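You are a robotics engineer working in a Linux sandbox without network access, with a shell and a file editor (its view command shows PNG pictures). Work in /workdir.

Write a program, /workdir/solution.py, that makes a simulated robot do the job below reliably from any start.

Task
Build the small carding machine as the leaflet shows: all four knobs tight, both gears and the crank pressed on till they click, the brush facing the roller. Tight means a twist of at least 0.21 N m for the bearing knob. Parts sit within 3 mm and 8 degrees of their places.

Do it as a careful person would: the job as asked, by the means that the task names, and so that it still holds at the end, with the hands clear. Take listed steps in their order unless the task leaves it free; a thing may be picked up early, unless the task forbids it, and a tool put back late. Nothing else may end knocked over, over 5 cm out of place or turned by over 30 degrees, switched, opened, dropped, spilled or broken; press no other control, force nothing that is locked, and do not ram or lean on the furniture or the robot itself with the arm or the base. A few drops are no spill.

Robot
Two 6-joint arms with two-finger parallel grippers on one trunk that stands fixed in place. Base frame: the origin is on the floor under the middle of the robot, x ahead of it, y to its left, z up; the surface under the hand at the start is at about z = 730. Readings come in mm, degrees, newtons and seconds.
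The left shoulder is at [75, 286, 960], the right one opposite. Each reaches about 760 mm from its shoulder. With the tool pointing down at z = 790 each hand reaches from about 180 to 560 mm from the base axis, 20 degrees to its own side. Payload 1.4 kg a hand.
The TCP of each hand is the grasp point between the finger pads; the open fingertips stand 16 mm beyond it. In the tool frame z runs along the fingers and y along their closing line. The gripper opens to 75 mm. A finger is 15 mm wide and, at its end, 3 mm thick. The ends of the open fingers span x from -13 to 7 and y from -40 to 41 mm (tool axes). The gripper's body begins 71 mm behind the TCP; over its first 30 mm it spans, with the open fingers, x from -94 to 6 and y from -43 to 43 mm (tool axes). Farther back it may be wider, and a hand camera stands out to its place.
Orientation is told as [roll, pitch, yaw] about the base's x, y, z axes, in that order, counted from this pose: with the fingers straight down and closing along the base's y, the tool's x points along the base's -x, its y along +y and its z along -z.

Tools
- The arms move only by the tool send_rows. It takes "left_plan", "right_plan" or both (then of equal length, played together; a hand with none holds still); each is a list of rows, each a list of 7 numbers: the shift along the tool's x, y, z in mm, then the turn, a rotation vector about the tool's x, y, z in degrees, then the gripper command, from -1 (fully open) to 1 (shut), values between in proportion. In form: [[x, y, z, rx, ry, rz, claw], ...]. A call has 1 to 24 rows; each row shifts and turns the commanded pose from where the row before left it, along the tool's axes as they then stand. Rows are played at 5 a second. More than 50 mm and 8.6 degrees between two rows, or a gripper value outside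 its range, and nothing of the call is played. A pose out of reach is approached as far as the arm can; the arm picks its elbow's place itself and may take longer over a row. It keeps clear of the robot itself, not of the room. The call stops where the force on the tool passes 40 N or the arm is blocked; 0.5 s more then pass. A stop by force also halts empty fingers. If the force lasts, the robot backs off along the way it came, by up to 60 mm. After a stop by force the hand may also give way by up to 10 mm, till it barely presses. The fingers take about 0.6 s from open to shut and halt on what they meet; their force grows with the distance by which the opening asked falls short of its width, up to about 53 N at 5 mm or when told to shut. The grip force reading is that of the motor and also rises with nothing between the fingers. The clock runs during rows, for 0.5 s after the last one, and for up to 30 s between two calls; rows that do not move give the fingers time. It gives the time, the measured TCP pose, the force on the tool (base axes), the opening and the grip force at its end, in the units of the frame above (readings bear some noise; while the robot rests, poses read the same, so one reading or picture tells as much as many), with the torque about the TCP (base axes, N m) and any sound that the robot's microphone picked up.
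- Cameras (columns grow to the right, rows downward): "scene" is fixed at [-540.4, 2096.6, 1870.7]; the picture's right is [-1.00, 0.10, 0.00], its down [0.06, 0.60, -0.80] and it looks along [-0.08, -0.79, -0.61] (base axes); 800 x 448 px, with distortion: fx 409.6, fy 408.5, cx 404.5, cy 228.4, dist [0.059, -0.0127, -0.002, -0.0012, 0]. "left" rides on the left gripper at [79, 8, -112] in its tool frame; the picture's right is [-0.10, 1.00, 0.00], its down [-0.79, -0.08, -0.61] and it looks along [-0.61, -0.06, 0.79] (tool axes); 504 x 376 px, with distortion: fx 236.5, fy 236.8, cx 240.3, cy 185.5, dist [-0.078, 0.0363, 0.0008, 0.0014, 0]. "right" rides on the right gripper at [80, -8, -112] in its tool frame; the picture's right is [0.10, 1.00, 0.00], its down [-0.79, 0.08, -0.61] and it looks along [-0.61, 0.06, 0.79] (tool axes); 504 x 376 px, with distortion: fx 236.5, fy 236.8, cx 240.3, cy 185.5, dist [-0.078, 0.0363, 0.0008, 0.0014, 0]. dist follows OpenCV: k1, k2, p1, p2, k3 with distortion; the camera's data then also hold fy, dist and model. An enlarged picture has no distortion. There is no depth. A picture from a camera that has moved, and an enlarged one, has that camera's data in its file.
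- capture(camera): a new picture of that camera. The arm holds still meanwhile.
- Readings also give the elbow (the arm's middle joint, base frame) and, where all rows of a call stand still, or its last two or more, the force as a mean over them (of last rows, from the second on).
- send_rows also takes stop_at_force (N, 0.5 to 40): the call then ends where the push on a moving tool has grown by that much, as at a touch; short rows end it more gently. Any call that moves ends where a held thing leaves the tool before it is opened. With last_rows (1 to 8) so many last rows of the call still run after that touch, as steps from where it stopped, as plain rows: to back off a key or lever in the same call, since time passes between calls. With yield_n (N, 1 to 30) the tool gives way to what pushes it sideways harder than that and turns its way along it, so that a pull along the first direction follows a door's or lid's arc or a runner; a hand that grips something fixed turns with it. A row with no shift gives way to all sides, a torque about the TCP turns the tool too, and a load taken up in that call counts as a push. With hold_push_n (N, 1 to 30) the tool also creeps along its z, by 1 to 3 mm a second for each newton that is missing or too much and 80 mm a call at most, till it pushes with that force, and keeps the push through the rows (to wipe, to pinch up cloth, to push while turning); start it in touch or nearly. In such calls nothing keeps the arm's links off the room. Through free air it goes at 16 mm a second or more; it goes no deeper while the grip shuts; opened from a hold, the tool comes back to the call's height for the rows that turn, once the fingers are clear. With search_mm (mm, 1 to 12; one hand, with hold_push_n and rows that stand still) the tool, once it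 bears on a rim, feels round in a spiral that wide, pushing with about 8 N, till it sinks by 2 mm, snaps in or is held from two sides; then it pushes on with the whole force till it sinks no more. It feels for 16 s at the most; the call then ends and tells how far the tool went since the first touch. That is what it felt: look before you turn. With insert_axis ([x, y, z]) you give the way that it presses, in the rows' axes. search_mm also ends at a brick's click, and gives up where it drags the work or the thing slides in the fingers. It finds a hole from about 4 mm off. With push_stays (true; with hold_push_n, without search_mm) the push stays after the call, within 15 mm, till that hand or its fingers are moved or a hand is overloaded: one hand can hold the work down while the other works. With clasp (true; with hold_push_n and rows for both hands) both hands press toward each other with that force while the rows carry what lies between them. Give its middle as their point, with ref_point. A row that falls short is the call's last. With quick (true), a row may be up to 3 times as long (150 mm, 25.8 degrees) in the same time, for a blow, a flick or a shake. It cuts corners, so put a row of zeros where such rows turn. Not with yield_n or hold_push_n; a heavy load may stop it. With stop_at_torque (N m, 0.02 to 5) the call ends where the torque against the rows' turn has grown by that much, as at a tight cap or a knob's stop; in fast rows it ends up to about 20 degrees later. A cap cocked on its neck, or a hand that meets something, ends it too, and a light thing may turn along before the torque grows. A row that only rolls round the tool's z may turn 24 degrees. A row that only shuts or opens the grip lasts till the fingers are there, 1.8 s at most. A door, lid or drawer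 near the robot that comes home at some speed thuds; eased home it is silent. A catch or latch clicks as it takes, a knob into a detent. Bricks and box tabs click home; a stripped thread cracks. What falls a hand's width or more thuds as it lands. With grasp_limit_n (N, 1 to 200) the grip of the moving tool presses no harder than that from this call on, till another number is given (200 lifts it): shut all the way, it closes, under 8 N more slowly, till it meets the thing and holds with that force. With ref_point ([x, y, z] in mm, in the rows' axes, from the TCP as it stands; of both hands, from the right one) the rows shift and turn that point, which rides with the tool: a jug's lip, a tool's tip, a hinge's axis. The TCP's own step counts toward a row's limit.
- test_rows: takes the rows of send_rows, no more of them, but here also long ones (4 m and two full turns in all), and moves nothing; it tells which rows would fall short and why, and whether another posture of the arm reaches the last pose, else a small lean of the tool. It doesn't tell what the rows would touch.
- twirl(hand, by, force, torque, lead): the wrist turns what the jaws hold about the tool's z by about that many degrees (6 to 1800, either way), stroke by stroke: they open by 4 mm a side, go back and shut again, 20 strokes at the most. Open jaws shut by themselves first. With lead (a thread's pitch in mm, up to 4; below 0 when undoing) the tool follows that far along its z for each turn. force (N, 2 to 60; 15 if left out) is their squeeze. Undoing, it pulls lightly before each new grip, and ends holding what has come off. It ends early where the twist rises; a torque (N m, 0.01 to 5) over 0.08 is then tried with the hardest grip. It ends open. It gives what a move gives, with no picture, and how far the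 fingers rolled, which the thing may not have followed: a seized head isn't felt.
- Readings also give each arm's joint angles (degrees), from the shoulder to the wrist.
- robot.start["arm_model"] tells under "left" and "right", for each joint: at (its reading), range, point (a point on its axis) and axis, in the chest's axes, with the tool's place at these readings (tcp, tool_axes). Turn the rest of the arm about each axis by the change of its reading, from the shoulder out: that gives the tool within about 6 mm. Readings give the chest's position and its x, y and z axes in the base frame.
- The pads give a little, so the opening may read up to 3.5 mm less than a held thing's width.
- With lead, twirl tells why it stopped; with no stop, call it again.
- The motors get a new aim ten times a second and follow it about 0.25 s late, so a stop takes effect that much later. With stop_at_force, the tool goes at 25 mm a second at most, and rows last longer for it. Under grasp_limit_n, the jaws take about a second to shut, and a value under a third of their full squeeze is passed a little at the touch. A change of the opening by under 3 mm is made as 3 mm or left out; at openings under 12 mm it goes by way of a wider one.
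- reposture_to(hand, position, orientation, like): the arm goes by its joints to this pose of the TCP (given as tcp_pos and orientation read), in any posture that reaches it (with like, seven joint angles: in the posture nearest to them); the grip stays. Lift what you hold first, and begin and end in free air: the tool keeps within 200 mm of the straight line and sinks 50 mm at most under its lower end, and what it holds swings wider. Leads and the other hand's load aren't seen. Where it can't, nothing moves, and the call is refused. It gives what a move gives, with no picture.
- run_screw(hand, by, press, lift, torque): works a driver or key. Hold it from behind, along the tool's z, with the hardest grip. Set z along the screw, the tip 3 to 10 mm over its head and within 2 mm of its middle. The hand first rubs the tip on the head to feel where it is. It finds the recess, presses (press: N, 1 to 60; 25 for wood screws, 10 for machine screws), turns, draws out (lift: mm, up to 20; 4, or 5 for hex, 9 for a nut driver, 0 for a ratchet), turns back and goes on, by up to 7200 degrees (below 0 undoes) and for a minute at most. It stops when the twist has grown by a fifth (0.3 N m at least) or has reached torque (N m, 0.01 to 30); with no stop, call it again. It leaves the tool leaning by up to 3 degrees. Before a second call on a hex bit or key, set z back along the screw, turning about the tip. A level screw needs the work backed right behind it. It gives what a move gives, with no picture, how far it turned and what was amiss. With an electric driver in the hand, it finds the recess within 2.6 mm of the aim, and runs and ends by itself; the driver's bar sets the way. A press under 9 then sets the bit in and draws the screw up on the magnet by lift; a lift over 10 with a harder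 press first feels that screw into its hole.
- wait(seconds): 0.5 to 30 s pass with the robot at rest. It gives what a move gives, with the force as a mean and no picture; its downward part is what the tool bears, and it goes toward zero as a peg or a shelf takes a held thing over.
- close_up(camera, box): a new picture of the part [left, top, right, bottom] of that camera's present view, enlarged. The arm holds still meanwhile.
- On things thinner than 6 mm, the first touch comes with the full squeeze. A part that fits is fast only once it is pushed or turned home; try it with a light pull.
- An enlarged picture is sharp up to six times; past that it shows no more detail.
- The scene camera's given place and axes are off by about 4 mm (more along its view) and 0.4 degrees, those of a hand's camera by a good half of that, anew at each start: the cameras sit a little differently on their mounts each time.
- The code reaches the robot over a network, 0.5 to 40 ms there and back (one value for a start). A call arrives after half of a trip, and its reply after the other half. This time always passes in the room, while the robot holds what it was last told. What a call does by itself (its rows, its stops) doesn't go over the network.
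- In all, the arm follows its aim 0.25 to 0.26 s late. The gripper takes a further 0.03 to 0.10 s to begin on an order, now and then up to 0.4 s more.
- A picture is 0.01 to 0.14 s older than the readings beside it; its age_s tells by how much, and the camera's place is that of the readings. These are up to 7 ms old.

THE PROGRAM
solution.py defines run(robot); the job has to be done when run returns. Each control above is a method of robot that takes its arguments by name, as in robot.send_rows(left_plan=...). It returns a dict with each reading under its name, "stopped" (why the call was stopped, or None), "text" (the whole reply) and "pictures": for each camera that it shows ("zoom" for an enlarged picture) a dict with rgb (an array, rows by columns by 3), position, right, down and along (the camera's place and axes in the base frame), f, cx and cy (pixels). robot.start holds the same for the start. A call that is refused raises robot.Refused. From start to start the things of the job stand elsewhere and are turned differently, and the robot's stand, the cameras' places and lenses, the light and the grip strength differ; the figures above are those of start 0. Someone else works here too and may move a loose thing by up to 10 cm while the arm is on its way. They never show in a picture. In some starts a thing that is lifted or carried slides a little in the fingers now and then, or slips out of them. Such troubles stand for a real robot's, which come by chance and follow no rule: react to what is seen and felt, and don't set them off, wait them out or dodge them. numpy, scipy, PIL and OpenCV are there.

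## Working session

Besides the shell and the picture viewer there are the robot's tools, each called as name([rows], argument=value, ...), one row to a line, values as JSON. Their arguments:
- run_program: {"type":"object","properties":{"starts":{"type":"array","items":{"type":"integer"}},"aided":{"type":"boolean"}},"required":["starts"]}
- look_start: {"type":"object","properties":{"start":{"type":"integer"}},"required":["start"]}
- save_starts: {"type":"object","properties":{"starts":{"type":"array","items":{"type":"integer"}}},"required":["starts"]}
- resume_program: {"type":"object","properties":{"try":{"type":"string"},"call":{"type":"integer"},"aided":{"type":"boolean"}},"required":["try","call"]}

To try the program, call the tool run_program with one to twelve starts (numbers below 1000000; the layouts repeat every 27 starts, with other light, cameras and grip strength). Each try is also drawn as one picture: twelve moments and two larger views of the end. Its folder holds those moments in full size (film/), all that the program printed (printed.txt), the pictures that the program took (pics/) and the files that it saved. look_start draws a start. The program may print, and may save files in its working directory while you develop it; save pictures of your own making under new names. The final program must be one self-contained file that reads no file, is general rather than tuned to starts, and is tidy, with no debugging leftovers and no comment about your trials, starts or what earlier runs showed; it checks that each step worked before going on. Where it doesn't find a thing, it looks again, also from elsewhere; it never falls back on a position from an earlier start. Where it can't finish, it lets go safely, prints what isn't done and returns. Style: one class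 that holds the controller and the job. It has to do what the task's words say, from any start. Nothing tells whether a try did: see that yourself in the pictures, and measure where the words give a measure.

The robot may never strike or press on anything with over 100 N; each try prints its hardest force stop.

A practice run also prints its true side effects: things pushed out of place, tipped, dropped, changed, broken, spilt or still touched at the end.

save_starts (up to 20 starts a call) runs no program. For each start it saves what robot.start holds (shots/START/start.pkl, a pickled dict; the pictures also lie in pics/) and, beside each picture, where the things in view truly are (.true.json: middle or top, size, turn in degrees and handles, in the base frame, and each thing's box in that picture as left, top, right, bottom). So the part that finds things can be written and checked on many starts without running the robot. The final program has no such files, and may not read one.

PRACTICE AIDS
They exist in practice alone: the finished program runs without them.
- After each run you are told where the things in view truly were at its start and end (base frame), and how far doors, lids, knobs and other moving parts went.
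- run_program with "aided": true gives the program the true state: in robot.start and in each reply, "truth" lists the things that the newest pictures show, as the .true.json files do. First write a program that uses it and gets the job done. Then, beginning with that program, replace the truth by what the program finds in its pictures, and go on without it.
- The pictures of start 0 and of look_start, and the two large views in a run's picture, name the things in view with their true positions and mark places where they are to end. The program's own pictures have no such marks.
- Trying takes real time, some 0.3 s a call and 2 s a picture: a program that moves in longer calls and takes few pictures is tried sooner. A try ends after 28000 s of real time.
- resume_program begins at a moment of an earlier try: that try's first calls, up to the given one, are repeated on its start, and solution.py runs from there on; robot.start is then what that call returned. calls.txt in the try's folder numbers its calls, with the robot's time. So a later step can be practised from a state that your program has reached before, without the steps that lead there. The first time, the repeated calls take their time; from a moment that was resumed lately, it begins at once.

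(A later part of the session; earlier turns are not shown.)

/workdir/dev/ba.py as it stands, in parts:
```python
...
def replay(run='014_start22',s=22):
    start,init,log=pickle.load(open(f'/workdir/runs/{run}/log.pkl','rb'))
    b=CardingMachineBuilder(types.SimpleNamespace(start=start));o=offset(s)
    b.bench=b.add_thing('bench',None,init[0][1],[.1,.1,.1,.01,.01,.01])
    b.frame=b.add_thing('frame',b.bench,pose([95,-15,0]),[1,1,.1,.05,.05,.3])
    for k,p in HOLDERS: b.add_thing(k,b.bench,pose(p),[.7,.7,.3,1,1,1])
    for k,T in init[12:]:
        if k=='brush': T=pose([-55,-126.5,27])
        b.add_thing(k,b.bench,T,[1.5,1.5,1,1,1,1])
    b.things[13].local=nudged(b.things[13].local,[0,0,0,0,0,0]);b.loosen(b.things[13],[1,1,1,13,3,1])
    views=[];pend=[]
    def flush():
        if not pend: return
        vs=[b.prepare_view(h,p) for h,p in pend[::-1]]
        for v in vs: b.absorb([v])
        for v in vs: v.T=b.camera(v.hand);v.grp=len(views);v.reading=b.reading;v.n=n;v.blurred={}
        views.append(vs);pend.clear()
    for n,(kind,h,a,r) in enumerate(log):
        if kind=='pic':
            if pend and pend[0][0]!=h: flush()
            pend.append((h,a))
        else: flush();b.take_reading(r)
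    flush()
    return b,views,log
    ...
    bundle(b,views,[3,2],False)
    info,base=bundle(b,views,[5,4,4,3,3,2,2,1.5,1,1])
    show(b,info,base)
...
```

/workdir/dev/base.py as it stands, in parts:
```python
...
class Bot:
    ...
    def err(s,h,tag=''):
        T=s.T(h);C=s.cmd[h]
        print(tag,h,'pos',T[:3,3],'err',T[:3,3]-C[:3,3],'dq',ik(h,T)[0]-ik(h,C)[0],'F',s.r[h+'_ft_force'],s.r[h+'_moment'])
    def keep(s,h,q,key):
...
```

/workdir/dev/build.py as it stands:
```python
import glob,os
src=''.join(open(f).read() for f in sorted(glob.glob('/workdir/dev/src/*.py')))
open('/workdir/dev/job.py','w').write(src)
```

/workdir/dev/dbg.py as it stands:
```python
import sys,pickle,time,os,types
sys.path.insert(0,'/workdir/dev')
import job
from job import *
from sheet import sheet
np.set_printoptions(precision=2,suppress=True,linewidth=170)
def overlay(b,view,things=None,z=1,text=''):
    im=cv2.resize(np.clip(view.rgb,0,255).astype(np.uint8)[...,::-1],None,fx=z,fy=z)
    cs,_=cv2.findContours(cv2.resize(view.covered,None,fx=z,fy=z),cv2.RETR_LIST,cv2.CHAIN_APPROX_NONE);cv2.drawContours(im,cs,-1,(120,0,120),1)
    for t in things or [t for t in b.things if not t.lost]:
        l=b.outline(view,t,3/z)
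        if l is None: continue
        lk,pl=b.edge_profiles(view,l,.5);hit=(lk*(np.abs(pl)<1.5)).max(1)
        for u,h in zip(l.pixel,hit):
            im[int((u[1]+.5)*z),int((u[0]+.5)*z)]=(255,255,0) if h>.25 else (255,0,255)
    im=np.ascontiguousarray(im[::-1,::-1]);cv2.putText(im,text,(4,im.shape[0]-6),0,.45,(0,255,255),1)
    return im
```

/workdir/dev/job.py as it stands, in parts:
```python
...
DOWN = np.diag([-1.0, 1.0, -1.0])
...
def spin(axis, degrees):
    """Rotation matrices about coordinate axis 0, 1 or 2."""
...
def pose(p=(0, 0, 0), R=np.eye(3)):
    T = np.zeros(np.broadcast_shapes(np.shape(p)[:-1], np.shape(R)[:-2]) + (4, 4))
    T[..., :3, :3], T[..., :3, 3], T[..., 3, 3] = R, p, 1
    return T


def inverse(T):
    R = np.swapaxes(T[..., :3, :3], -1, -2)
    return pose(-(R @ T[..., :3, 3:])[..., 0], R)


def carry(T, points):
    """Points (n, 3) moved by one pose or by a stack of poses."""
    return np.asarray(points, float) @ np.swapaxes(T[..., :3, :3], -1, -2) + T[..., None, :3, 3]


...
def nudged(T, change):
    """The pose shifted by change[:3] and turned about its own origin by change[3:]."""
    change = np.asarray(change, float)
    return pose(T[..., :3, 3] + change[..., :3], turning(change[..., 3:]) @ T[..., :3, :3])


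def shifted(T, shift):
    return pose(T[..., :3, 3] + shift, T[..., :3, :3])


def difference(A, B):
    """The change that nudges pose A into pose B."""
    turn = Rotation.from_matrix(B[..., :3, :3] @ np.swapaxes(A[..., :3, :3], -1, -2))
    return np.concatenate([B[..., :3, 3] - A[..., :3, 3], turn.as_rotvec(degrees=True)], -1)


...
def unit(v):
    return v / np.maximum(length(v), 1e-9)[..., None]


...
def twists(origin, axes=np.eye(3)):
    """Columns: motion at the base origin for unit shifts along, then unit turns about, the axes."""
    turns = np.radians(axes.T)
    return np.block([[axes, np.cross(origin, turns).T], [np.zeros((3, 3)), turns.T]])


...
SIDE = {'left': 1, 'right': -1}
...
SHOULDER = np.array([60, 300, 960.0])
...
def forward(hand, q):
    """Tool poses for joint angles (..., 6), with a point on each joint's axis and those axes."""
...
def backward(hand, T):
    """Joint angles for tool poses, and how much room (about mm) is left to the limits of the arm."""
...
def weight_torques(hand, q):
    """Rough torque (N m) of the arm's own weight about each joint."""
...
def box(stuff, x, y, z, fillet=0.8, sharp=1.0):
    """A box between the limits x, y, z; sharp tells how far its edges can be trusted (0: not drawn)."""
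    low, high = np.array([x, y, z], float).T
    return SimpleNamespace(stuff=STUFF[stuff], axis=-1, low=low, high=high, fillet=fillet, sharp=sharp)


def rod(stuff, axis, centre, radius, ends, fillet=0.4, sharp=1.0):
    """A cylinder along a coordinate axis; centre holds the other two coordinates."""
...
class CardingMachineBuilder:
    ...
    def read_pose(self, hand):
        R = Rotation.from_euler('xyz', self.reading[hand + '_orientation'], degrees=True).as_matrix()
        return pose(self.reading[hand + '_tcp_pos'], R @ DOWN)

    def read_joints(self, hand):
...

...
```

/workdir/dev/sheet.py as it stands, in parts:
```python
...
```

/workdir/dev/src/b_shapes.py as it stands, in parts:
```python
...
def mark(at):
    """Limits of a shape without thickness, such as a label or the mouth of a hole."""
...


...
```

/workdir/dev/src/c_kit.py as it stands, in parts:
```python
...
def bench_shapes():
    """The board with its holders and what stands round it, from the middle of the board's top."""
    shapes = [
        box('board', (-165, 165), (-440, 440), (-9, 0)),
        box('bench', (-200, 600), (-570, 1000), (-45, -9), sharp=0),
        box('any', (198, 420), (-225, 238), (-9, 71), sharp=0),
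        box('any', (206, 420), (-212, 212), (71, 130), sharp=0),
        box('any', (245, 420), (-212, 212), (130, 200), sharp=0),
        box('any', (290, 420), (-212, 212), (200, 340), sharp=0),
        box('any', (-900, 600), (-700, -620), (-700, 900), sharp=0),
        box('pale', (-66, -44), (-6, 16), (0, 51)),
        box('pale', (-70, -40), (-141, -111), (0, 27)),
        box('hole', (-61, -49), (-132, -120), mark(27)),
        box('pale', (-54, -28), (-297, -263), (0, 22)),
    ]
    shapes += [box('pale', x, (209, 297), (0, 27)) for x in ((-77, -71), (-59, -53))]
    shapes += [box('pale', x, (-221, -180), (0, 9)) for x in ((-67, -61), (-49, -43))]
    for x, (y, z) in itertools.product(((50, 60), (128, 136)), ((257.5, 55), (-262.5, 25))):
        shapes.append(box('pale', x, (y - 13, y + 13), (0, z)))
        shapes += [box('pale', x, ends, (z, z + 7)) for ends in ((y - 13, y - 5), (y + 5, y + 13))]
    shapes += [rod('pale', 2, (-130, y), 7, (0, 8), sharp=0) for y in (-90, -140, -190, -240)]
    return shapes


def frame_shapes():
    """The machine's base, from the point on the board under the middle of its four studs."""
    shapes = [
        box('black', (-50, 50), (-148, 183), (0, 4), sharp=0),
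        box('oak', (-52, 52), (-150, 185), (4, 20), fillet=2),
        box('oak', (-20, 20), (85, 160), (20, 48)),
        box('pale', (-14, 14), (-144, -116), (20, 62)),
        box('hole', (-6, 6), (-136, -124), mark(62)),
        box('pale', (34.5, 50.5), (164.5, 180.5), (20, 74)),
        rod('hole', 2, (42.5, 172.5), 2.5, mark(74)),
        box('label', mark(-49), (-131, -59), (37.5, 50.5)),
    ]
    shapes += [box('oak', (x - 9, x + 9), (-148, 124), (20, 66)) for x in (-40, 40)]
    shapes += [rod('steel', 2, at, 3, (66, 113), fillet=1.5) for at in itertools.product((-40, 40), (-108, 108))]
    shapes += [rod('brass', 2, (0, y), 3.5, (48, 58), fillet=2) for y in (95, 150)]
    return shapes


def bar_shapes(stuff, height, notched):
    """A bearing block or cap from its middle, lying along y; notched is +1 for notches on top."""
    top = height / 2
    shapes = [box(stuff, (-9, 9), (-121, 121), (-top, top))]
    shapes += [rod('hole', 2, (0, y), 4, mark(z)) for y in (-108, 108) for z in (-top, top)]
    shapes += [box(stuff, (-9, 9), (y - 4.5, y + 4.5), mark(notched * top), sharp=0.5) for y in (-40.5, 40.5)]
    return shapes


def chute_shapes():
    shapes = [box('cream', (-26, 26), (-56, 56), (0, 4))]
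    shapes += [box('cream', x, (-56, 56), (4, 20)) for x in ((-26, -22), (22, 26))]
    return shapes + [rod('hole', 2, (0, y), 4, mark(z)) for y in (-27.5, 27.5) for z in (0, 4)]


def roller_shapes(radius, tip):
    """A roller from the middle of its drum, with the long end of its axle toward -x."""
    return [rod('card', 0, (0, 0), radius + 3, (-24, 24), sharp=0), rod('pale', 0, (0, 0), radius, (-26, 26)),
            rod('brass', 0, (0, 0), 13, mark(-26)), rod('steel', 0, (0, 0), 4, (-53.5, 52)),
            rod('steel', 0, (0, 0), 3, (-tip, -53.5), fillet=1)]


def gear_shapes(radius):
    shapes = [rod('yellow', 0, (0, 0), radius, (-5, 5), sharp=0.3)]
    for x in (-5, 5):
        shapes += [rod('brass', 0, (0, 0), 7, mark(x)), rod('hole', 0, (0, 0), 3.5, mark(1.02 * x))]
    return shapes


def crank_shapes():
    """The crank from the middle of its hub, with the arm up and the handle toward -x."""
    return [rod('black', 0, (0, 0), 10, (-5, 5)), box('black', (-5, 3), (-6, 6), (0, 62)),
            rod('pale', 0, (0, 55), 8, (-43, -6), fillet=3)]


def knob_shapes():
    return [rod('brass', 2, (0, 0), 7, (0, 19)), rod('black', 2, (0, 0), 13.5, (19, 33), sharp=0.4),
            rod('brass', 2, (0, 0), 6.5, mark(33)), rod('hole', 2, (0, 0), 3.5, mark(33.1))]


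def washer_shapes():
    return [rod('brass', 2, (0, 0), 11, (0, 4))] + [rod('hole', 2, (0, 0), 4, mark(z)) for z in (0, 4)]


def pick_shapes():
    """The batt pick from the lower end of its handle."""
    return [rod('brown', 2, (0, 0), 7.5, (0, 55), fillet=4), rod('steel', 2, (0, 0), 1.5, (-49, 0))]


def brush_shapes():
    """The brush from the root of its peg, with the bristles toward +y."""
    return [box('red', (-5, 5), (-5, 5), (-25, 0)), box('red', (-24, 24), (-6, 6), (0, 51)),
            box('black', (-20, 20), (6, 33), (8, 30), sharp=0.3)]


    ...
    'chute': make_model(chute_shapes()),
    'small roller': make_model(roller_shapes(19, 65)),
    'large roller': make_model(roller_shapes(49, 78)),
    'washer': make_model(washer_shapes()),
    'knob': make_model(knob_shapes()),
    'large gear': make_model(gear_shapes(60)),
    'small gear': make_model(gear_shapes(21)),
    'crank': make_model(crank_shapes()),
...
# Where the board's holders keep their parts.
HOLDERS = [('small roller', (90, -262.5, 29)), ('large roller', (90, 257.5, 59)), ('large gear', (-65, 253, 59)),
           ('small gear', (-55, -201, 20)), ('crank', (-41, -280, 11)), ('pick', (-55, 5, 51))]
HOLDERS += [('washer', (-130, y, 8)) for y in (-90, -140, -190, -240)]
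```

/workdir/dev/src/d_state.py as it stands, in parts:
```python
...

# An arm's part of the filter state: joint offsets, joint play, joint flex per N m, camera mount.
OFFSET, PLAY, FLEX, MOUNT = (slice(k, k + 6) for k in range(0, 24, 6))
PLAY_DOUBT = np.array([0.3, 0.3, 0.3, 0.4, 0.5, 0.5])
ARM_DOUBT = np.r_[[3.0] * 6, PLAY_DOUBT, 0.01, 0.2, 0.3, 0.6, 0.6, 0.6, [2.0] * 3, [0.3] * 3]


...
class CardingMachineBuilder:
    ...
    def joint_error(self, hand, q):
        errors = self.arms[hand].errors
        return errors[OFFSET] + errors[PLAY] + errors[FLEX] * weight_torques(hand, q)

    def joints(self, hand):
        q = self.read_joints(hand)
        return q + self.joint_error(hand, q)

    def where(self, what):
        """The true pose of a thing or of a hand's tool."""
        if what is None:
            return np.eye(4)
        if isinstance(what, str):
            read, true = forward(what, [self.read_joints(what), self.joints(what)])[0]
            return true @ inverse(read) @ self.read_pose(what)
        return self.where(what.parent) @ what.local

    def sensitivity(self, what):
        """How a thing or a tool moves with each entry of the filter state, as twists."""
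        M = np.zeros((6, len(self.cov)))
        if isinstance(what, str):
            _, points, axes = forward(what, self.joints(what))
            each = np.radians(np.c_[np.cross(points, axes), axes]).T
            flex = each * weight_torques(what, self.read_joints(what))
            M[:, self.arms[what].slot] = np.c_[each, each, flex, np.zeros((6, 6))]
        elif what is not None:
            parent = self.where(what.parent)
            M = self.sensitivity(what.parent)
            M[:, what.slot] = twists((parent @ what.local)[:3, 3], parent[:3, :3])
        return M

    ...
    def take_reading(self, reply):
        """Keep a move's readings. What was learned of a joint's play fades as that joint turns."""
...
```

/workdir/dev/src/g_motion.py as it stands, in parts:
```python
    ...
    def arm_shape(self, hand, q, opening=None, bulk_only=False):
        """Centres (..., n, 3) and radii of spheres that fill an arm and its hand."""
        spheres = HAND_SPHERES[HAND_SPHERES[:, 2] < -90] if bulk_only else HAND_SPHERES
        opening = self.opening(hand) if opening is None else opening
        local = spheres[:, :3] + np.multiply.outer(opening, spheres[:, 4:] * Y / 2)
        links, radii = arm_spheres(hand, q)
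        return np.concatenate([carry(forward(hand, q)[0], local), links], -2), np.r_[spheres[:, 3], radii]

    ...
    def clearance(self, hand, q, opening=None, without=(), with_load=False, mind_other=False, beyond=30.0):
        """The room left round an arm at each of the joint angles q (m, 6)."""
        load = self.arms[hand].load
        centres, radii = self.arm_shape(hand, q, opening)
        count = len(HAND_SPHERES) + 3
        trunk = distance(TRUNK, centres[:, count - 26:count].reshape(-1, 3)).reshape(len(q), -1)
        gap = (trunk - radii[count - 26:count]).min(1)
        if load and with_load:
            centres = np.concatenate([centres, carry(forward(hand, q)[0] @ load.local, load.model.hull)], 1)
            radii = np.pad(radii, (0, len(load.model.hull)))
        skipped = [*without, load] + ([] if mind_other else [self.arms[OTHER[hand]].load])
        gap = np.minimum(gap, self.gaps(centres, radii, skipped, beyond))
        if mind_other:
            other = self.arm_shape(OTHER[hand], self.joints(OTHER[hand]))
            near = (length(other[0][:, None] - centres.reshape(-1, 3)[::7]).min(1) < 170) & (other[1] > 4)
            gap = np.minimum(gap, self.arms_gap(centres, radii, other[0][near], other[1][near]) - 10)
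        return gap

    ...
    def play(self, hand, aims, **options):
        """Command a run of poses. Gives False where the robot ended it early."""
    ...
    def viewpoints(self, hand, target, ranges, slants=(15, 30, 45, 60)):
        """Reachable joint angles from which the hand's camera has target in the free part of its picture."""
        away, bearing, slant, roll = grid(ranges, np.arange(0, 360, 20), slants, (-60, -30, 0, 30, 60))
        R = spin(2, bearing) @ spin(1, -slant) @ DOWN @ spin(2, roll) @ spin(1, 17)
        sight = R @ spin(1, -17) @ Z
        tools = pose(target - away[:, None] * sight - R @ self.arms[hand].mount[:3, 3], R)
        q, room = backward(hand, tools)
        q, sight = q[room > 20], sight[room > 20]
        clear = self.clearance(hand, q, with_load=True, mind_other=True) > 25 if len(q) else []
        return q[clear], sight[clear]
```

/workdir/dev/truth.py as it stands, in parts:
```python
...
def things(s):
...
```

View /workdir/pics/sheet.png

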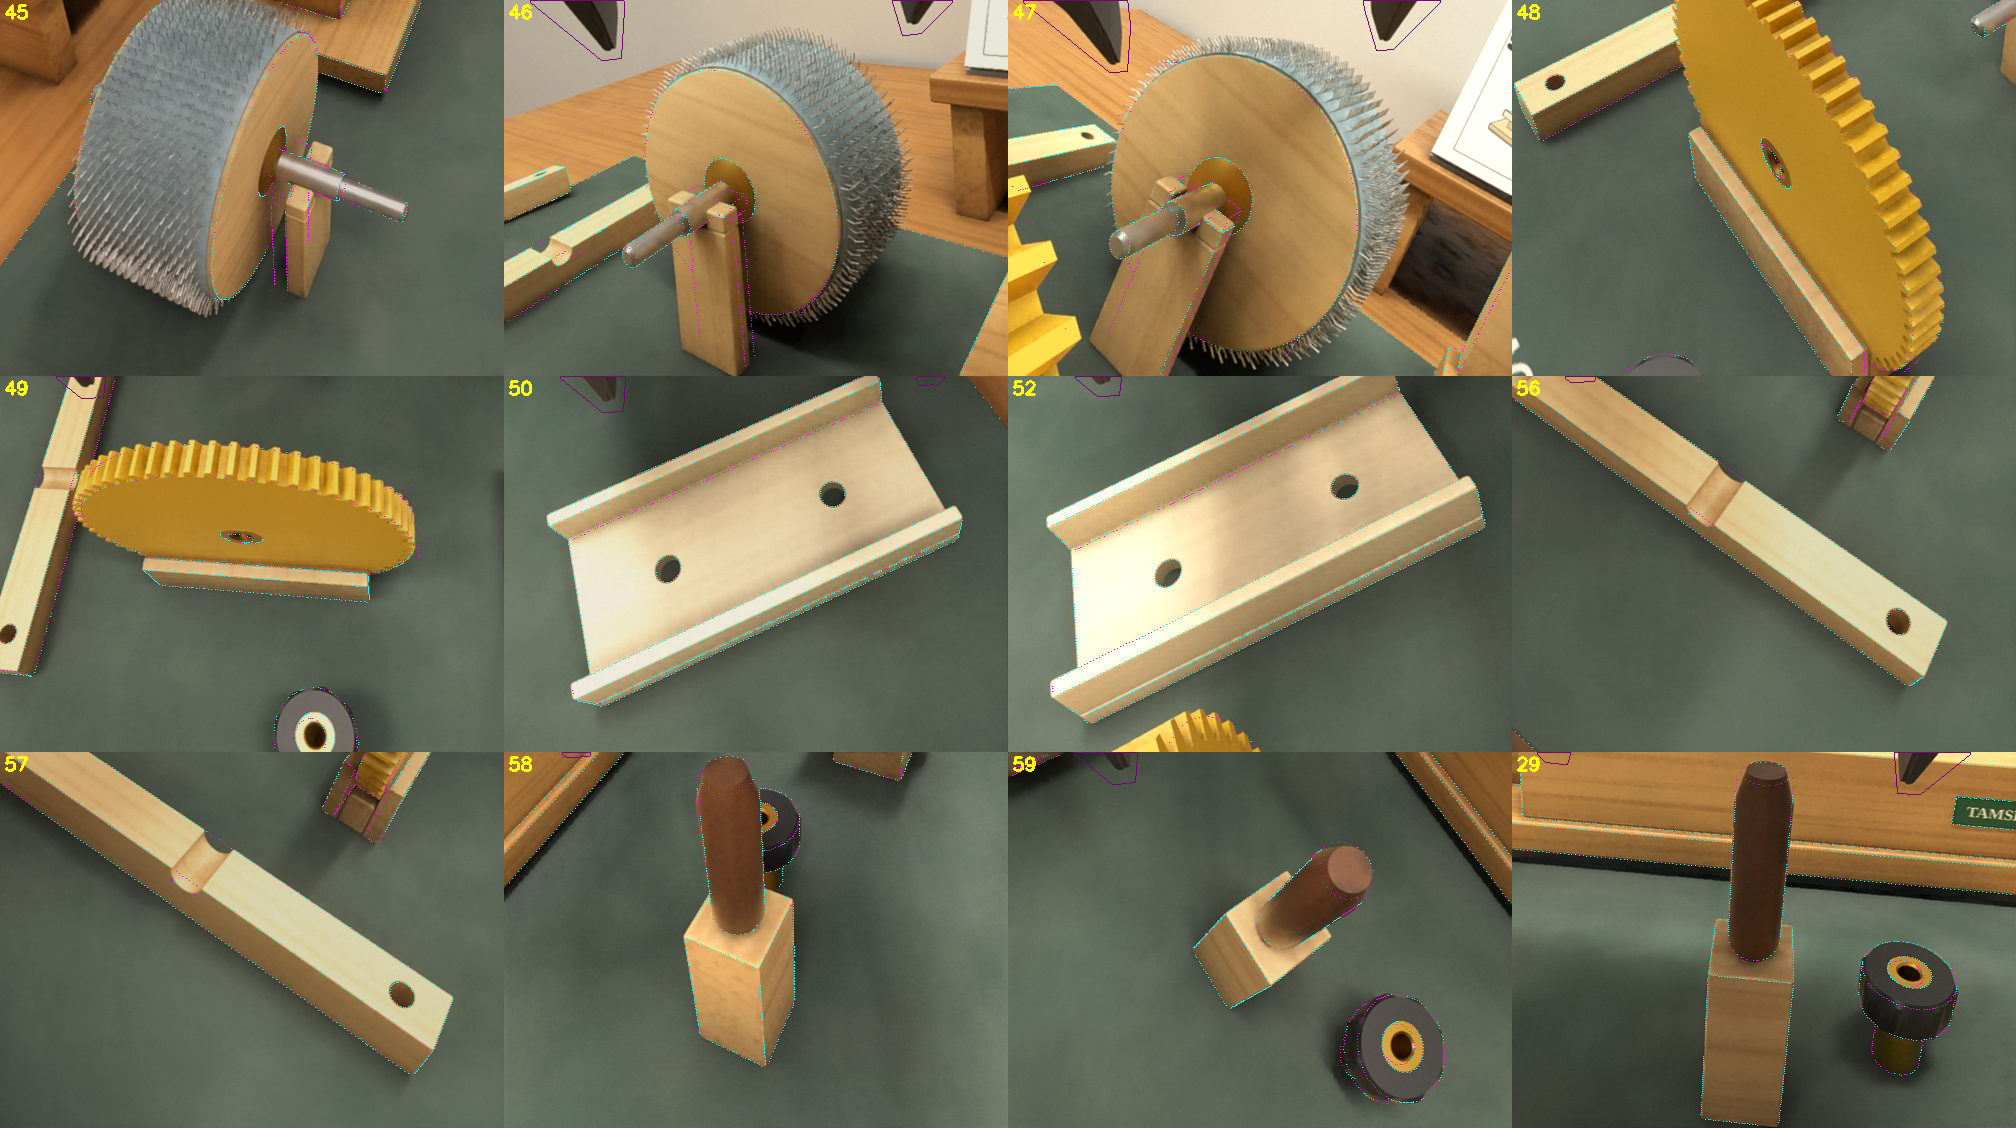

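```bash
cd /workdir/dev; python3 - <<'E'
s=open('src/c_kit.py').read()
def R(a,b):
    global s
    assert a in s,a
    s=s.replace(a,b)
R("(-6, 16), (0, 51))","(-6, 16), (0, 52))")
R("(-141, -111), (0, 27)","(-140, -110), (0, 26.5)")
R("(-132, -120), mark(27)","(-131, -119), mark(26.5)")
R("box('pale', (-54, -28), (-297, -263), (0, 22))","box('pale', (-53.5, -28.5), (-297, -263), (0, 22))")
R("(209, 297), (0, 27)) for x in ((-77, -71), (-59, -53))","(208, 300), (0, 27)) for x in ((-76.5, -71.5), (-58.5, -53.5))")
R("(-221, -180), (0, 9)) for x in ((-67, -61), (-49, -43))","(-220.5, -180), (0, 9.5)) for x in ((-66.5, -61.5), (-48.5, -43.5))")
R("((50, 60), (128, 136))","((44, 52), (128, 136))")
R("(y - 13, y + 13), (0, z)","(y - 14, y + 14), (0, z)")
R("(z, z + 7)) for ends in ((y - 13, y - 5), (y + 5, y + 13))","(z, z + 6)) for ends in ((y - 14, y - 5.5), (y + 5.5, y + 14))")
R("(0, 4), sharp=0","(0, 8), sharp=0")
R("(4, 20), fillet=2","(8, 22), fillet=2")
R("(85, 160), (20, 48)","(85, 160), (22, 48)")
R("(20, 62)","(22, 62)")
R("(34.5, 50.5), (164.5, 180.5), (20, 74)","(34, 50), (164, 180), (22, 74)")
R("(42.5, 172.5), 2.5","(42, 172), 2.4")
R("(37.5, 50.5)","(38, 51)")
R("(20, 66)","(22, 66)")
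R("(66, 113), fillet=1.5","(66, 113.5), fillet=1.5")
R("3.5, (48, 58)","3.5, (48, 57)")
R("rod('hole', 2, (0, y), 4, mark(z)) for y in (-108","rod('hole', 2, (0, y), 3.5, mark(z)) for y in (-108")
R("(y - 4.5, y + 4.5)","(y - 5, y + 5)")
R("""(-56, 56), (0, 4))]""","""(-56, 56), (0, 6))]""")
R("(4, 20)) for x in ((-26, -22)","(6, 20)) for x in ((-26, -22)")
R("4, mark(z)) for y in (-27.5, 27.5) for z in (0, 4)","3.9, mark(z)) for y in (-27.5, 27.5) for z in (0, 6)")
R("""rod('pale', 0, (0, 0), radius, (-26, 26)),
            rod('brass', 0, (0, 0), 13, mark(-26)), rod('steel', 0, (0, 0), 4, (-53.5, 52)),
            rod('steel', 0, (0, 0), 3, (-tip, -53.5), fillet=1)]""","""rod('pale', 0, (0, 0), radius, (-27, 27), fillet=1.5),
            rod('brass', 0, (0, 0), 12.8, mark(-27)), rod('steel', 0, (0, 0), 4.5, (-54, 52)),
            rod('steel', 0, (0, 0), 3.4, (-tip, -54), fillet=1)]""")
R("radius + 3, (-24, 24)","radius + 4, (-24, 24)")
R("roller_shapes(19, 65)","roller_shapes(18, 65)");R("roller_shapes(49, 78)","roller_shapes(48, 78)")
R("7, mark(x)), rod('hole', 0, (0, 0), 3.5, mark(1.02 * x))","7.5, mark(x), sharp=0.5), rod('hole', 0, (0, 0), 4.3, mark(1.02 * x))")
R("gear_shapes(21)","gear_shapes(21.5)");R("gear_shapes(60)","gear_shapes(60.5)")
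R("rod('black', 0, (0, 0), 10, (-5, 5)), box('black', (-5, 3), (-6, 6), (0, 62)),","rod('black', 0, (0, 0), 11, (-6, 6)), box('black', (-4.5, 3), (-6.7, 6.7), (0, 62), fillet=1.5),")
R("(0, 55), 8, (-43, -6), fillet=3","(0, 55.5), 8.2, (-42.5, -5), fillet=5, sharp=0.6")
R("7, (0, 19)), rod('black', 2, (0, 0), 13.5, (19, 33), sharp=0.4)","7, (0, 21)), rod('black', 2, (0, 0), 13.8, (21, 33), fillet=1, sharp=0.5)")
R("6.5, mark(33)), rod('hole', 2, (0, 0), 3.5","6.6, mark(33)), rod('hole', 2, (0, 0), 3.9")
R("rod('hole', 2, (0, 0), 4, mark(z)) for z in (0, 4)","rod('hole', 2, (0, 0), 4.1, mark(z)) for z in (0, 4)")
R("7.5, (0, 55), fillet=4), rod('steel', 2, (0, 0), 1.5, (-49, 0))","7.2, (0, 54), fillet=4, sharp=0.6), rod('steel', 2, (0, 0), 1.5, (-50, 0))")
R("(-55, 5, 51)","(-55, 5, 52)")
R("box('red', (-5, 5), (-5, 5), (-25, 0)), box('red', (-24, 24), (-6, 6), (0, 51)),","box('red', (-5.3, 5.3), (-5.3, 5.3), (-26, 0)), box('red', (-24, 24), (-7.5, 7.5), (0, 50), fillet=1.5),")
R("(6, 33), (8, 30)","(7.5, 31.5), (9, 30)")
open('src/c_kit.py','w').write(s)
E
python3 build.py; sed -i 's/pose(\[-55,-126.5,27\])/pose([-55,-125,26.5])/; s/\[5,4,4,3,3,2,2,1.5,1,1\]/[3,2,2,1.5,1,1]/; s/^        d\[base\[.bench.\]+5\]=1e6/        d[base["bench"]+np.array([2,5])]=1e6/' ba.py; python3 ba.py | grep -v '?.*?.*?'
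cat > kinfit.py <<'E'
from dbg import *
C=pickle.load(open('cams22.pkl','rb'));start,init,log=pickle.load(open('/workdir/runs/014_start22/log.pkl','rb'))
b=CardingMachineBuilder(types.SimpleNamespace(start=start))
from scipy.optimize import least_squares
for h in SIDE:
    D=[]
    for hh,T,r,n in C:
        if hh!=h: continue
        mv=[l for l in log[:n] if l[0]=='move' and l[1]==h]
        if len(mv)<2: continue
        b.reading=r;rd=b.read_pose(h);qa=backward(h,np.concatenate([m[2] for m in mv[-2:]])[-6:])[0]
        D.append((T,rd,b.read_joints(h),np.sign(qa[-1]-qa[-3]),qa[-1]))
    T,rd,q,sg,qa=map(np.array,zip(*D));tau=weight_torques(h,q);M=b.arms[h].mount
    for name,mask in (('off+mount',[0,3]),('+flex',[0,1,3]),('+dir',[0,1,2,3]),('+sgn tau',[0,1,3,4]),('all',[0,1,2,3,4]),('all+base',[0,1,2,3,4,5])):
        def unpack(x):
            p=np.zeros((6,6));p[mask]=x.reshape(-1,6);return p
        def f(x):
            p=unpack(x);t=forward(h,q+p[0]+p[1]*tau+p[2]*sg+p[4]*np.tanh(tau/.05))[0]@inverse(forward(h,q)[0])@rd@nudged(M,p[3])
            o=pose([60,300*SIDE[h],960]);t=nudged(o,p[5])@inverse(o)@t
            return np.r_[(difference(t,T)*[1,1,1,4,4,4]).ravel(),x*.15]
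        s=least_squares(f,np.zeros(6*len(mask)),loss='soft_l1');e=s.fun[:6*len(q)].reshape(-1,6)/[1,1,1,4,4,4]
        print(h,name,'rms',e.std(0))
        if name in('all','+sgn tau'): print(unpack(s.x)[:5])
    print('servo: read-aim, tau, dir')
    e=q-qa
    for j in range(6):
        A=np.c_[np.ones(len(q)),tau[:,j],sg[:,j]];c=np.linalg.lstsq(A,e[:,j],rcond=None)[0];print(j,c,'res',(e[:,j]-A@c).std().round(2),'tau',tau[:,j].min().round(1),tau[:,j].max().round(1))
E
python3 kinfit.py
```

```text
-- bench [[390.5, 19.9, 739.0, 0.0, 0.0, -0.0]]
   board -165.0 164.4 | -439.8 439.3 | -9.0? -0.0
   pale -66.2 -44.0 | -6.5 15.7 | 0.7 52.4
   pale -70.0 -39.9 | -140.4 -110.2 | 0.7 26.5
   pale -53.7 -28.5 | -297.3 -263.0 | 0.6 22.4
   pale -76.8 -71.6 | 208.3 300.6 | 0.5 27.0
   pale -66.5 -61.6 | -220.5 -180.0 | 0.7 9.6
   pale -48.5 -43.5 | -220.6 -179.9 | 0.5 9.8
   pale 43.9 51.7 | 243.5 271.7 | 0.4 54.7
   pale 43.5 52.0 | 243.4 251.9 | 54.4 61.0
   pale 43.3 51.8 | 263.3 271.6 | 54.5 61.0
   pale 43.6 51.9 | -275.9 -248.3 | 1.0 25.0
   pale 43.8 51.9 | -276.1 -268.0 | 24.4 31.1
   pale 43.7 52.0 | -256.5 -248.2 | 24.4 30.9
   pale 127.6 136.1 | -275.7 -248.5 | -0.2 25.7
   pale 127.6 135.7 | -276.2 -267.9 | 24.2? 31.0
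   pale 127.6 135.9 | -256.6 -248.2 | 24.5 30.7
-- frame [[95.0, -15.3, -0.1, 0.0, -0.2, 0.0]]
   oak -52.3 52.0 | -150.3 185.3 | 7.6 21.9
   oak -20.0 20.1 | 85.0 159.9 | 22.2 48.0
   pale -14.0 14.3 | -144.1 -115.9 | 22.2 62.2
   hole -6.0 6.3 | -136.2 -123.7 | 61.9? 62.0
   pale 33.8 50.3 | 163.8 180.1 | 22.0 74.0
   hole c [ 42.2 171.9] r 2.36 73.7? 73.8
   label -49.4? -49.3 | -131.0 -59.1 | 37.9 50.8
   oak -49.0 -30.9 | -147.8 123.8 | 22.6 65.9
   oak 31.0 49.4 | -147.9 123.8 | 22.2 65.5
   steel c [ -39.6 -108.1] r 2.96 65.7 113.4
   steel c [-39.6 108. ] r 2.92 65.6 113.4
   steel c [  40.3 -108. ] r 3.01 65.3 112.8
   steel c [ 40.3 107.9] r 3.01 65.4 112.9
   brass c [ 0.1 95. ] r 3.41 47.4 56.6
   brass c [  0.  149.9] r 3.45 47.4 56.8
-- block [[4.7, 357.9, 7.6, 0.4, -0.3, 90.1], [-16.3, 453.0, 4.5, -7.6, -9.6, -98.8]]
   pale -9.6 8.8 | -121.0 121.0 | -7.1 8.6
   hole c [   1.  -108.3] r 4.17 -9.7? -9.6?
   hole c [  -0.4 -107.9] r 3.29 8.2? 8.3
   hole c [  0.3 108.1] r 3.69 -8.6? -8.5?
   hole c [ -0.4 107.9] r 3.53 8.4? 8.5
   pale -8.8? 8.6 | -46.0 -35.3 | 8.0? 8.1
   pale -9.2 10.0 | 35.0 45.9 | 8.1? 8.2
-- cap [[4.9, -406.3, 7.2, -0.7, 0.8, 89.9], [4.9, -358.3, 7.4, -0.9, 1.0, 90.0]]
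   brown -9.1 9.2 | -121.0 121.0 | -7.2 6.7
   hole c [   0.3 -108.3] r 3.71 -7.6? -7.5?
   hole c [   0.1 -107.9] r 3.25 6.5? 6.6
   hole c [  0.4 107.8] r 3.73 -7.9? -7.8?
   hole c [ -0.1 108. ] r 3.49 6.4? 6.5
-- chute [[-76.0, 124.7, 0.9, -0.2, 0.0, 87.8]]
   cream -26.4 25.9 | -56.1 56.1 | 0.0 5.3
   cream -26.7 -22.2 | -56.0 56.2 | 5.1 19.4
   cream 21.6 26.0 | -55.7 56.0 | 5.1 19.5
   hole c [  1.5 -27.9] r 3.18 2.9? 3.0?
   hole c [ -0.4 -27.4] r 3.83 5.2? 5.3
   hole c [ 0.2 27.7] r 3.84 0.5? 0.6?
   hole c [-0.4 27.5] r 3.89 5.3? 5.4
-- small roller [[89.8, -263.0, 29.0, 1.0, 0.1, 0.0]]
   pale c [0.  0.1] r 17.95 -27.2 27.2
   brass c [0.1 0.2] r 12.68 -27.2? -27.1
   steel c [ 0. -0.] r 4.96 -53.9 51.6
   steel c [-0.1 -0.4] r 3.22 -65.0 -53.7
-- large roller [[90.0, 257.0, 58.9, -3.3, 0.1, 0.1]]
   pale c [ 0.  -0.2] r 48.21 -27.1 27.0
   brass c [-0.1  0.1] r 12.77 -27.3? -27.2
   steel c [ 0. -0.] r 4.95 -54.1 51.6
   steel c [0.1 0. ] r 3.56 -77.4 -53.6
-- washer [[-130.0, -90.1, 8.2, 0.2, 0.2, 0.1], [-130.0, -140.1, 8.1, 0.3, 0.3, -0.0], [-129.9, -190.2, 8.1, -0.3, 0.1, -0.1], [-130.0, -240.2, 8.1, -0.4, 0.2, -0.0]]
   brass c [ 0.  -0.2] r 10.80 0.2 4.2
   hole c [0.  0.2] r 4.03 0.8? 0.9
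   hole c [ 0.  -0.3] r 4.04 4.3? 4.4
-- knob [[-179.8, -149.6, -8.8, -0.8, -0.3, -0.2], [-126.5, 225.6, 0.4, -0.2, 0.6, -3.3], [-37.4, -43.7, 0.4, -1.1, 0.8, 3.5]]
   brass c [0.1 0.1] r 7.36 0.1 19.8?
   black c [-0.1 -0.2] r 13.96 20.9 33.4
   brass c [-0.1 -0.3] r 6.60 33.1? 33.2
   hole c [-0.1 -0.4] r 3.83 33.4? 33.5
-- large gear [[-65.1, 253.1, 59.5, 2.1, 0.1, 0.1]]
   yellow c [-0.4  0.5] r 60.47 -5.1 5.1
   brass c [-0.1  0.1] r 7.87 -5.1? -5.0
   hole c [-0.1  0. ] r 4.67 -5.3? -5.2
   brass c [-0.   0.1] r 7.48 4.9? 5.0
   hole c [ 0.9 -0.6] r 5.10 5.3? 5.4
-- small gear [[-54.5, -201.0, 20.7, -0.6, -0.7, 0.1]]
   yellow c [-0.2  0.3] r 22.38 -5.5 4.7
   brass c [-0.1 -1. ] r 8.22 -4.4? -4.3
   hole c [ 0.3 -1. ] r 4.31 -5.3? -5.2
   brass c [0.2 1.5] r 7.39 6.0? 6.1
   hole c [-0.1  0.3] r 3.36 3.9? 4.0?
-- crank [[-40.9, -280.1, 11.7, -0.0, -2.2, 0.8]]
   black c [-0.1  0. ] r 11.58 -6.2 6.0
   black -4.5 3.2 | -7.0 6.8 | 0.3? 62.0
   pale c [ 0.3 55.4] r 8.15 -42.6 -5.1
-- pick [[-55.3, 4.6, 52.4, -0.3, -0.3, -1.3]]
   brown c [ 0.3 -0.1] r 7.04 -0.0 54.4
   steel c [-0.5 -0. ] r 1.47 -50.0? -0.4?
-- brush [[-54.7, -125.0, 26.3, -0.1, -0.5, -0.0]]
   red -24.0 23.9 | -8.2 7.5 | 0.7 49.8
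   black -20.5 20.8 | 7.4? 31.6 | 8.7 30.6
left off+mount rms [1.14 1.05 1.64 0.22 0.31 0.14]
left +flex rms [1.   1.08 1.21 0.18 0.2  0.13]
left +dir rms [0.97 1.11 1.13 0.2  0.2  0.11]
left +sgn tau rms [1.02 1.06 1.2  0.19 0.2  0.13]
[[ 0.51 -0.97  0.76 -1.91  1.01  1.55]
 [-0.    0.09 -0.02  0.54 -0.01 -2.49]
 [ 0.    0.    0.    0.    0.    0.  ]
 [ 1.92 -0.67 -0.91 -0.06  0.03 -0.36]
 [-0.   -0.97  0.76  0.05  0.03  0.28]]
left all rms [0.99 1.09 1.13 0.2  0.19 0.11]
[[ 0.52 -0.95  0.82 -1.98  1.    1.53]
 [ 0.    0.09 -0.04  0.52  0.35 -2.47]
 [-0.04 -0.01 -0.07 -0.07  0.04 -0.03]
 [ 1.85 -0.63 -1.09 -0.07  0.04 -0.39]
 [ 0.   -0.95  0.82  0.07  0.02  0.24]]
left all+base rms [0.39 0.35 0.56 0.08 0.09 0.08]
servo: read-aim, tau, dir
0 [-0.04  0.   -0.17] res 0.15 tau 0.0 0.0
1 [ 0.2  -0.   -0.18] res 0.19 tau 0.4 12.7
2 [-0.45  0.04 -0.11] res 0.3 tau 3.3 5.8
3 [ 0.24  0.01 -0.1 ] res 0.27 tau -0.5 1.1
4 [-0.01  0.09 -0.16] res 0.17 tau -0.3 0.3
5 [-0.06 -0.74 -0.13] res 0.18 tau -0.0 0.0
right off+mount rms [0.73 0.87 1.23 0.43 0.2  0.19]
right +flex rms [0.78 0.8  1.09 0.36 0.12 0.2 ]
right +dir rms [0.72 0.72 1.07 0.36 0.12 0.19]
right +sgn tau rms [0.72 0.8  1.1  0.37 0.11 0.2 ]
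[[ 0.65 -0.57  0.1  -1.04  1.38 -2.59]
 [ 0.    0.07  0.11  0.39 -0.63 -0.73]
 [ 0.    0.    0.    0.    0.    0.  ]
 [ 0.56 -0.66 -0.1   0.12  0.18 -0.23]
 [ 0.   -0.57  0.1   0.09  0.07  0.06]]
right all rms [0.68 0.73 1.08 0.37 0.12 0.19]
[[ 0.67 -0.51  0.08 -1.07  1.38 -2.6 ]
 [-0.    0.06  0.12  0.34 -0.4  -0.41]
 [-0.06  0.   -0.02 -0.05 -0.01 -0.03]
 [ 0.52 -0.68 -0.41  0.12  0.15 -0.21]
 [ 0.   -0.51  0.08  0.08  0.05 -0.03]]
right all+base rms [0.36 0.4  0.24 0.08 0.07 0.08]
servo: read-aim, tau, dir
0 [-0.01  0.   -0.09] res 0.1 tau 0.0 0.0
1 [-0.03  0.   -0.24] res 0.17 tau 2.5 11.2
2 [ 0.86 -0.15 -0.16] res 0.18 tau 4.2 5.6
3 [-0.16  0.22 -0.12] res 0.15 tau -0.6 1.1
4 [-0.05  0.1  -0.12] res 0.12 tau -0.3 0.3
5 [ 0.04 -0.86 -0.16] res 0.21 tau -0.1 0.0
```

```bash
cd /workdir/dev; cat > kinfit2.py <<'E'
from dbg import *
C=pickle.load(open('cams22.pkl','rb'));start,init,log=pickle.load(open('/workdir/runs/014_start22/log.pkl','rb'))
b=CardingMachineBuilder(types.SimpleNamespace(start=start))
from scipy.optimize import least_squares
names='off flex dir mount sgn baseT baseR link'.split()
for h in SIDE:
    D=[]
    for hh,T,r,n in C:
        if hh!=h: continue
        mv=[l for l in log[:n] if l[0]=='move' and l[1]==h]
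        if len(mv)<2: continue
        b.reading=r;rd=b.read_pose(h);qa=backward(h,np.concatenate([m[2] for m in mv[-2:]])[-6:])[0]
        D.append((T,rd,b.read_joints(h),np.sign(qa[-1]-qa[-3]),qa[-1],r['chest position'],r['chest axes']))
    T,rd,q,sg,qa,cp,ca=map(np.array,zip(*D));tau=weight_torques(h,q);M=b.arms[h].mount
    print(cp.std(0),cp.mean(0),np.abs(difference(forward(h,q)[0],rd)).max(0))
    for mask in ([0,1,3,5],[0,1,3,6],[0,1,3,7],[0,1,3,5,6],[0,1,2,3,5,6],[0,1,3,4,5,6],[0,1,2,3,4,5,6,7]):
        def unpack(x):
            p=np.zeros((8,6));p[mask]=x.reshape(-1,6);return p
        def f(x):
            p=unpack(x);F,P,A=forward(h,q+p[0]+p[1]*tau+p[2]*sg+p[4]*np.tanh(tau/.05))
            F=shifted(F,(unit(np.diff(P[:,:5],axis=1))*p[7,:4,None]).sum(1))
            t=F@inverse(forward(h,q)[0])@rd@nudged(M,p[3])
            o=pose([60,300*SIDE[h],960]);t=nudged(o,np.r_[p[5,:3],p[6,:3]])@inverse(o)@t
            return np.r_[(difference(t,T)*[1,1,1,4,4,4]).ravel(),x*.1]
        s=least_squares(f,np.zeros(6*len(mask)),loss='soft_l1');e=s.fun[:6*len(q)].reshape(-1,6)/[1,1,1,4,4,4]
        print(h,[names[m] for m in mask],'rms',e.std(0))
        if len(mask) in (5,8):
            for m in mask: print('   ',names[m],unpack(s.x)[m])
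E
python3 kinfit2.py
```

```text
[0. 0. 0.] [  0.    0.  960.1] [0.46 0.46 0.54 0.12 0.11 0.1 ]
left ['off', 'flex', 'mount', 'baseT'] rms [0.55 0.51 0.65 0.15 0.13 0.13]
left ['off', 'flex', 'mount', 'baseR'] rms [1.01 1.11 1.16 0.13 0.16 0.13]
left ['off', 'flex', 'mount', 'link'] rms [0.71 1.07 0.79 0.2  0.17 0.13]
left ['off', 'flex', 'mount', 'baseT', 'baseR'] rms [0.53 0.49 0.59 0.08 0.11 0.13]
    off [ 0.05 -0.57  0.61 -1.99  0.78  1.02]
    flex [0.   0.05 0.05 0.54 0.74 4.08]
    mount [ 2.03 -1.13  0.8  -0.04  0.05 -0.59]
    baseT [-4.2  -1.26  2.62  0.    0.   -0.  ]
    baseR [-0.05 -0.46 -0.05  0.    0.    0.  ]
left ['off', 'flex', 'dir', 'mount', 'baseT', 'baseR'] rms [0.39 0.35 0.57 0.08 0.11 0.08]
left ['off', 'flex', 'mount', 'sgn', 'baseT', 'baseR'] rms [0.55 0.48 0.59 0.08 0.1  0.12]
left ['off', 'flex', 'dir', 'mount', 'sgn', 'baseT', 'baseR', 'link'] rms [0.33 0.32 0.58 0.08 0.09 0.08]
    off [ 0.05 -0.2   0.18 -1.92  0.75  1.23]
    flex [ 0.    0.04  0.07  0.38  0.76 -1.84]
    dir [-0.1  -0.   -0.01 -0.01 -0.   -0.  ]
    mount [ 1.85 -0.75  0.01 -0.04  0.03 -0.38]
    sgn [ 0.   -0.2   0.18  0.1   0.01  0.25]
    baseT [-4.56 -1.02  2.24 -0.   -0.    0.  ]
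    baseR [-0.04 -0.48 -0.05 -0.    0.    0.  ]
    link [-0.75  0.71  0.23  1.21  0.    0.  ]
[0. 0. 0.] [  0.    0.  960.1] [0.65 0.41 0.55 0.12 0.09 0.09]
right ['off', 'flex', 'mount', 'baseT'] rms [0.61 0.76 1.12 0.33 0.12 0.21]
right ['off', 'flex', 'mount', 'baseR'] rms [0.56 0.57 0.26 0.11 0.08 0.11]
right ['off', 'flex', 'mount', 'link'] rms [0.7  0.82 1.07 0.36 0.13 0.21]
right ['off', 'flex', 'mount', 'baseT', 'baseR'] rms [0.43 0.54 0.22 0.09 0.07 0.11]
    off [ 0.19  0.38  0.49 -1.04  0.8  -2.55]
    flex [0.   0.05 0.04 0.54 0.94 2.74]
    mount [ 0.49 -1.27  0.47  0.13  0.1  -0.28]
    baseT [-0.89  1.14  0.29 -0.   -0.   -0.  ]
    baseR [ 0.09 -1.42  0.19  0.    0.    0.  ]
right ['off', 'flex', 'dir', 'mount', 'baseT', 'baseR'] rms [0.38 0.39 0.22 0.08 0.08 0.08]
right ['off', 'flex', 'mount', 'sgn', 'baseT', 'baseR'] rms [0.39 0.54 0.24 0.08 0.06 0.11]
right ['off', 'flex', 'dir', 'mount', 'sgn', 'baseT', 'baseR', 'link'] rms [0.35 0.39 0.22 0.08 0.06 0.08]
    off [ 0.2   0.2   0.2  -1.09  0.79 -2.59]
    flex [-0.    0.05  0.06  0.42  0.75  0.03]
    dir [-0.09 -0.02 -0.02 -0.01  0.01 -0.01]
    mount [ 0.45 -1.22 -0.26  0.14  0.09 -0.23]
    sgn [0.   0.2  0.2  0.09 0.06 0.05]
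    baseT [-1.16  0.96  1.04 -0.   -0.   -0.  ]
    baseR [ 0.09 -1.43  0.21 -0.   -0.   -0.  ]
    link [-0.81  0.2   0.88  1.1   0.    0.  ]
```

```bash
cd /workdir/dev; python3 - <<'E'
def edit(f,*pairs):
    s=open(f).read()
    for a,b in pairs:
        assert a in s,a
        s=s.replace(a,b)
    open(f,'w').write(s)
edit('src/c_kit.py',("4.5, (-54, 52)","5, (-54, 52)"),("3.4, (-tip, -54)","3.5, (-tip, -54)"),("(66, 113.5)","(66, 113)"),("(y - 5, y + 5)","(y - 5.4, y + 5.4)"),
 ("7, (0, 21)), rod('black', 2, (0, 0), 13.8","7.3, (0, 21)), rod('black', 2, (0, 0), 14"),("gear_shapes(21.5)","gear_shapes(22)"),("7.5, mark(x), sharp=0.5), rod('hole', 0, (0, 0), 4.3","7.8, mark(x), sharp=0.5), rod('hole', 0, (0, 0), 4.6"),
 ("(0, 0), 11, (-6, 6)","(0, 0), 11.5, (-6, 6)"),("(-7.5, 7.5), (0, 50)","(-8, 7.7), (0, 50)"),("(7.5, 31.5), (9, 30)","(7.7, 31.5), (9, 30.5)"),("(-20, 20), (7.7","(-20.5, 20.5), (7.7"),("(0, 0), 11, (0, 4))","(0, 0), 10.9, (0, 4))"),("7.2, (0, 54)","7.1, (0, 54)"),
 ("(-55, -201, 20)","(-55, -200.5, 20.5)"),("(-41, -280, 11)","(-41, -280, 11.5)"),("(-65, 253, 59)","(-65, 253.3, 59.5)"))
edit('src/d_state.py',("""# An arm's part of the filter state: joint offsets, joint play, joint flex per N m, camera mount.
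OFFSET, PLAY, FLEX, MOUNT = (slice(k, k + 6) for k in range(0, 24, 6))
PLAY_DOUBT = np.array([0.3, 0.3, 0.3, 0.4, 0.5, 0.5])
ARM_DOUBT = np.r_[[3.0] * 6, PLAY_DOUBT, 0.01, 0.2, 0.3, 0.6, 0.6, 0.6, [2.0] * 3, [0.3] * 3]
""","""# An arm's part of the filter state: joint offsets, joint play, joint flex per N m, arm mount, camera mount.
OFFSET, PLAY, FLEX, BASE, MOUNT = (slice(k, k + 6) for k in range(0, 30, 6))
PLAY_DOUBT = np.array([0.12, 0.08, 0.08, 0.13, 0.13, 0.15])
USUAL_FLEX = np.array([0, 0.05, 0.05, 0.5, 0.7, 0.7])
ARM_DOUBT = np.r_[[2.0] * 6, PLAY_DOUBT, 0.4 * USUAL_FLEX + 0.001, [3.0] * 3, [1.2] * 3, [1.6] * 3, [0.3] * 3]
"""),("errors[FLEX] * weight_torques(hand, q)","(USUAL_FLEX + errors[FLEX]) * weight_torques(hand, q)"),
("""    def joints(self, hand):
""","""    def base_error(self, hand):
        shoulder = pose(SHOULDER * [1, SIDE[hand], 1])
        return nudged(shoulder, self.arms[hand].errors[BASE]) @ inverse(shoulder)

    def tool_at(self, hand, q):
        return self.base_error(hand) @ forward(hand, q)[0]

    def joints_for(self, hand, tools):
        return backward(hand, inverse(self.base_error(hand)) @ tools)

    def joints(self, hand):
"""),("return true @ inverse(read)","return self.base_error(what) @ true @ inverse(read)"),
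("np.c_[each, each, flex, np.zeros((6, 6))]","np.c_[each, each, flex, twists(points[0]), np.zeros((6, 6))]"))
edit('src/g_motion.py',("""        return np.concatenate([carry(forward(hand, q)[0], local), links], -2), np.r_[spheres[:, 3], radii]""","""        centres = np.concatenate([carry(self.tool_at(hand, q), local), carry(self.base_error(hand), links)], -2)
        return centres, np.r_[spheres[:, 3], radii]"""),("carry(forward(hand, q)[0] @ load.local","carry(self.tool_at(hand, q) @ load.local"),("        q, room = backward(hand, tools)","        q, room = self.joints_for(hand, tools)"))
E
cat > ed.py <<'E'
def edit(f,*pairs):
    f='/workdir/dev/src/'+f;s=open(f).read()
    for a,b in pairs:
        assert s.count(a)==1,(s.count(a),a)
        s=s.replace(a,b)
    open(f,'w').write(s)
def method(f,name,text):
    """replace a method (or function) by text"""
    import re
    f='/workdir/dev/src/'+f;s=open(f).read()
    m=re.search(r'^( *)(@staticmethod\n *)?def '+name+r'\(',s,re.M);ind=m.group(1)
    e=re.search(r'^(?: {0,%d})(def |@|# -|class |[A-Z_]+ =)'%len(ind),s[m.end():],re.M)
    end=m.end()+e.start() if e else len(s)
    open(f,'w').write(s[:m.start()]+(text.strip('\n')+('\n\n' if ind else '\n\n\n') if text else '')+s[end:])
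E
python3 build.py; cat > /workdir/solution.py <<'E'
import sys;sys.path.insert(0,'/workdir/dev')
from dbg import *
def run(robot):
    b=CardingMachineBuilder(robot);h='left';arm=b.arms[h];out=[]
    for T in (pose([430,250,900],spin(1,-15)@DOWN),pose([600,200,930],spin(2,60)@spin(1,-30)@spin(2,0)@DOWN)):
        q0,room=backward(h,T);print(q0,room)
        b.take_reading(robot.reposture_to(hand=h,position=T[:3,3].tolist(),orientation=Rotation.from_matrix(T[:3,:3]@DOWN).as_euler('xyz',degrees=True).tolist(),like=np.insert(q0,2,0).tolist()));arm.aim=T
        rd=lambda:backward(h,b.read_pose(h))[0]-q0
        print('start',rd())
        for a in list(np.arange(1,8)*.12)+list(np.arange(6,-8,-1)*.12)+list(np.arange(-6,1)*.12):
            b.play(h,[forward(h,q0+a)[0]]);print('%.2f'%a,rd(),b.reading[h+'_ft_force'])
        b.take_reading(robot.wait(seconds=3));print('wait',rd())
        for seq in ([.6,.6,-.45,-.45,.3,.3,-.2,-.2,.1,.1,0],[-.6,-.6,.45,.45,-.3,-.3,.2,.2,-.1,-.1,0],[.6,-.5,.4,-.3,.2,-.1,0],[-.6,.5,-.4,.3,-.2,.1,0],[3,2,1,0],[-3,-2,-1,0],[3,2,1,.5,.2,0],[-3,-2,-1,-.5,-.2,0]):
            b.play(h,[forward(h,q0+a)[0] for a in seq]);r=rd();b.take_reading(robot.wait(seconds=1));print(seq[:3],r,rd())
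E
```

```text
(no output)
```

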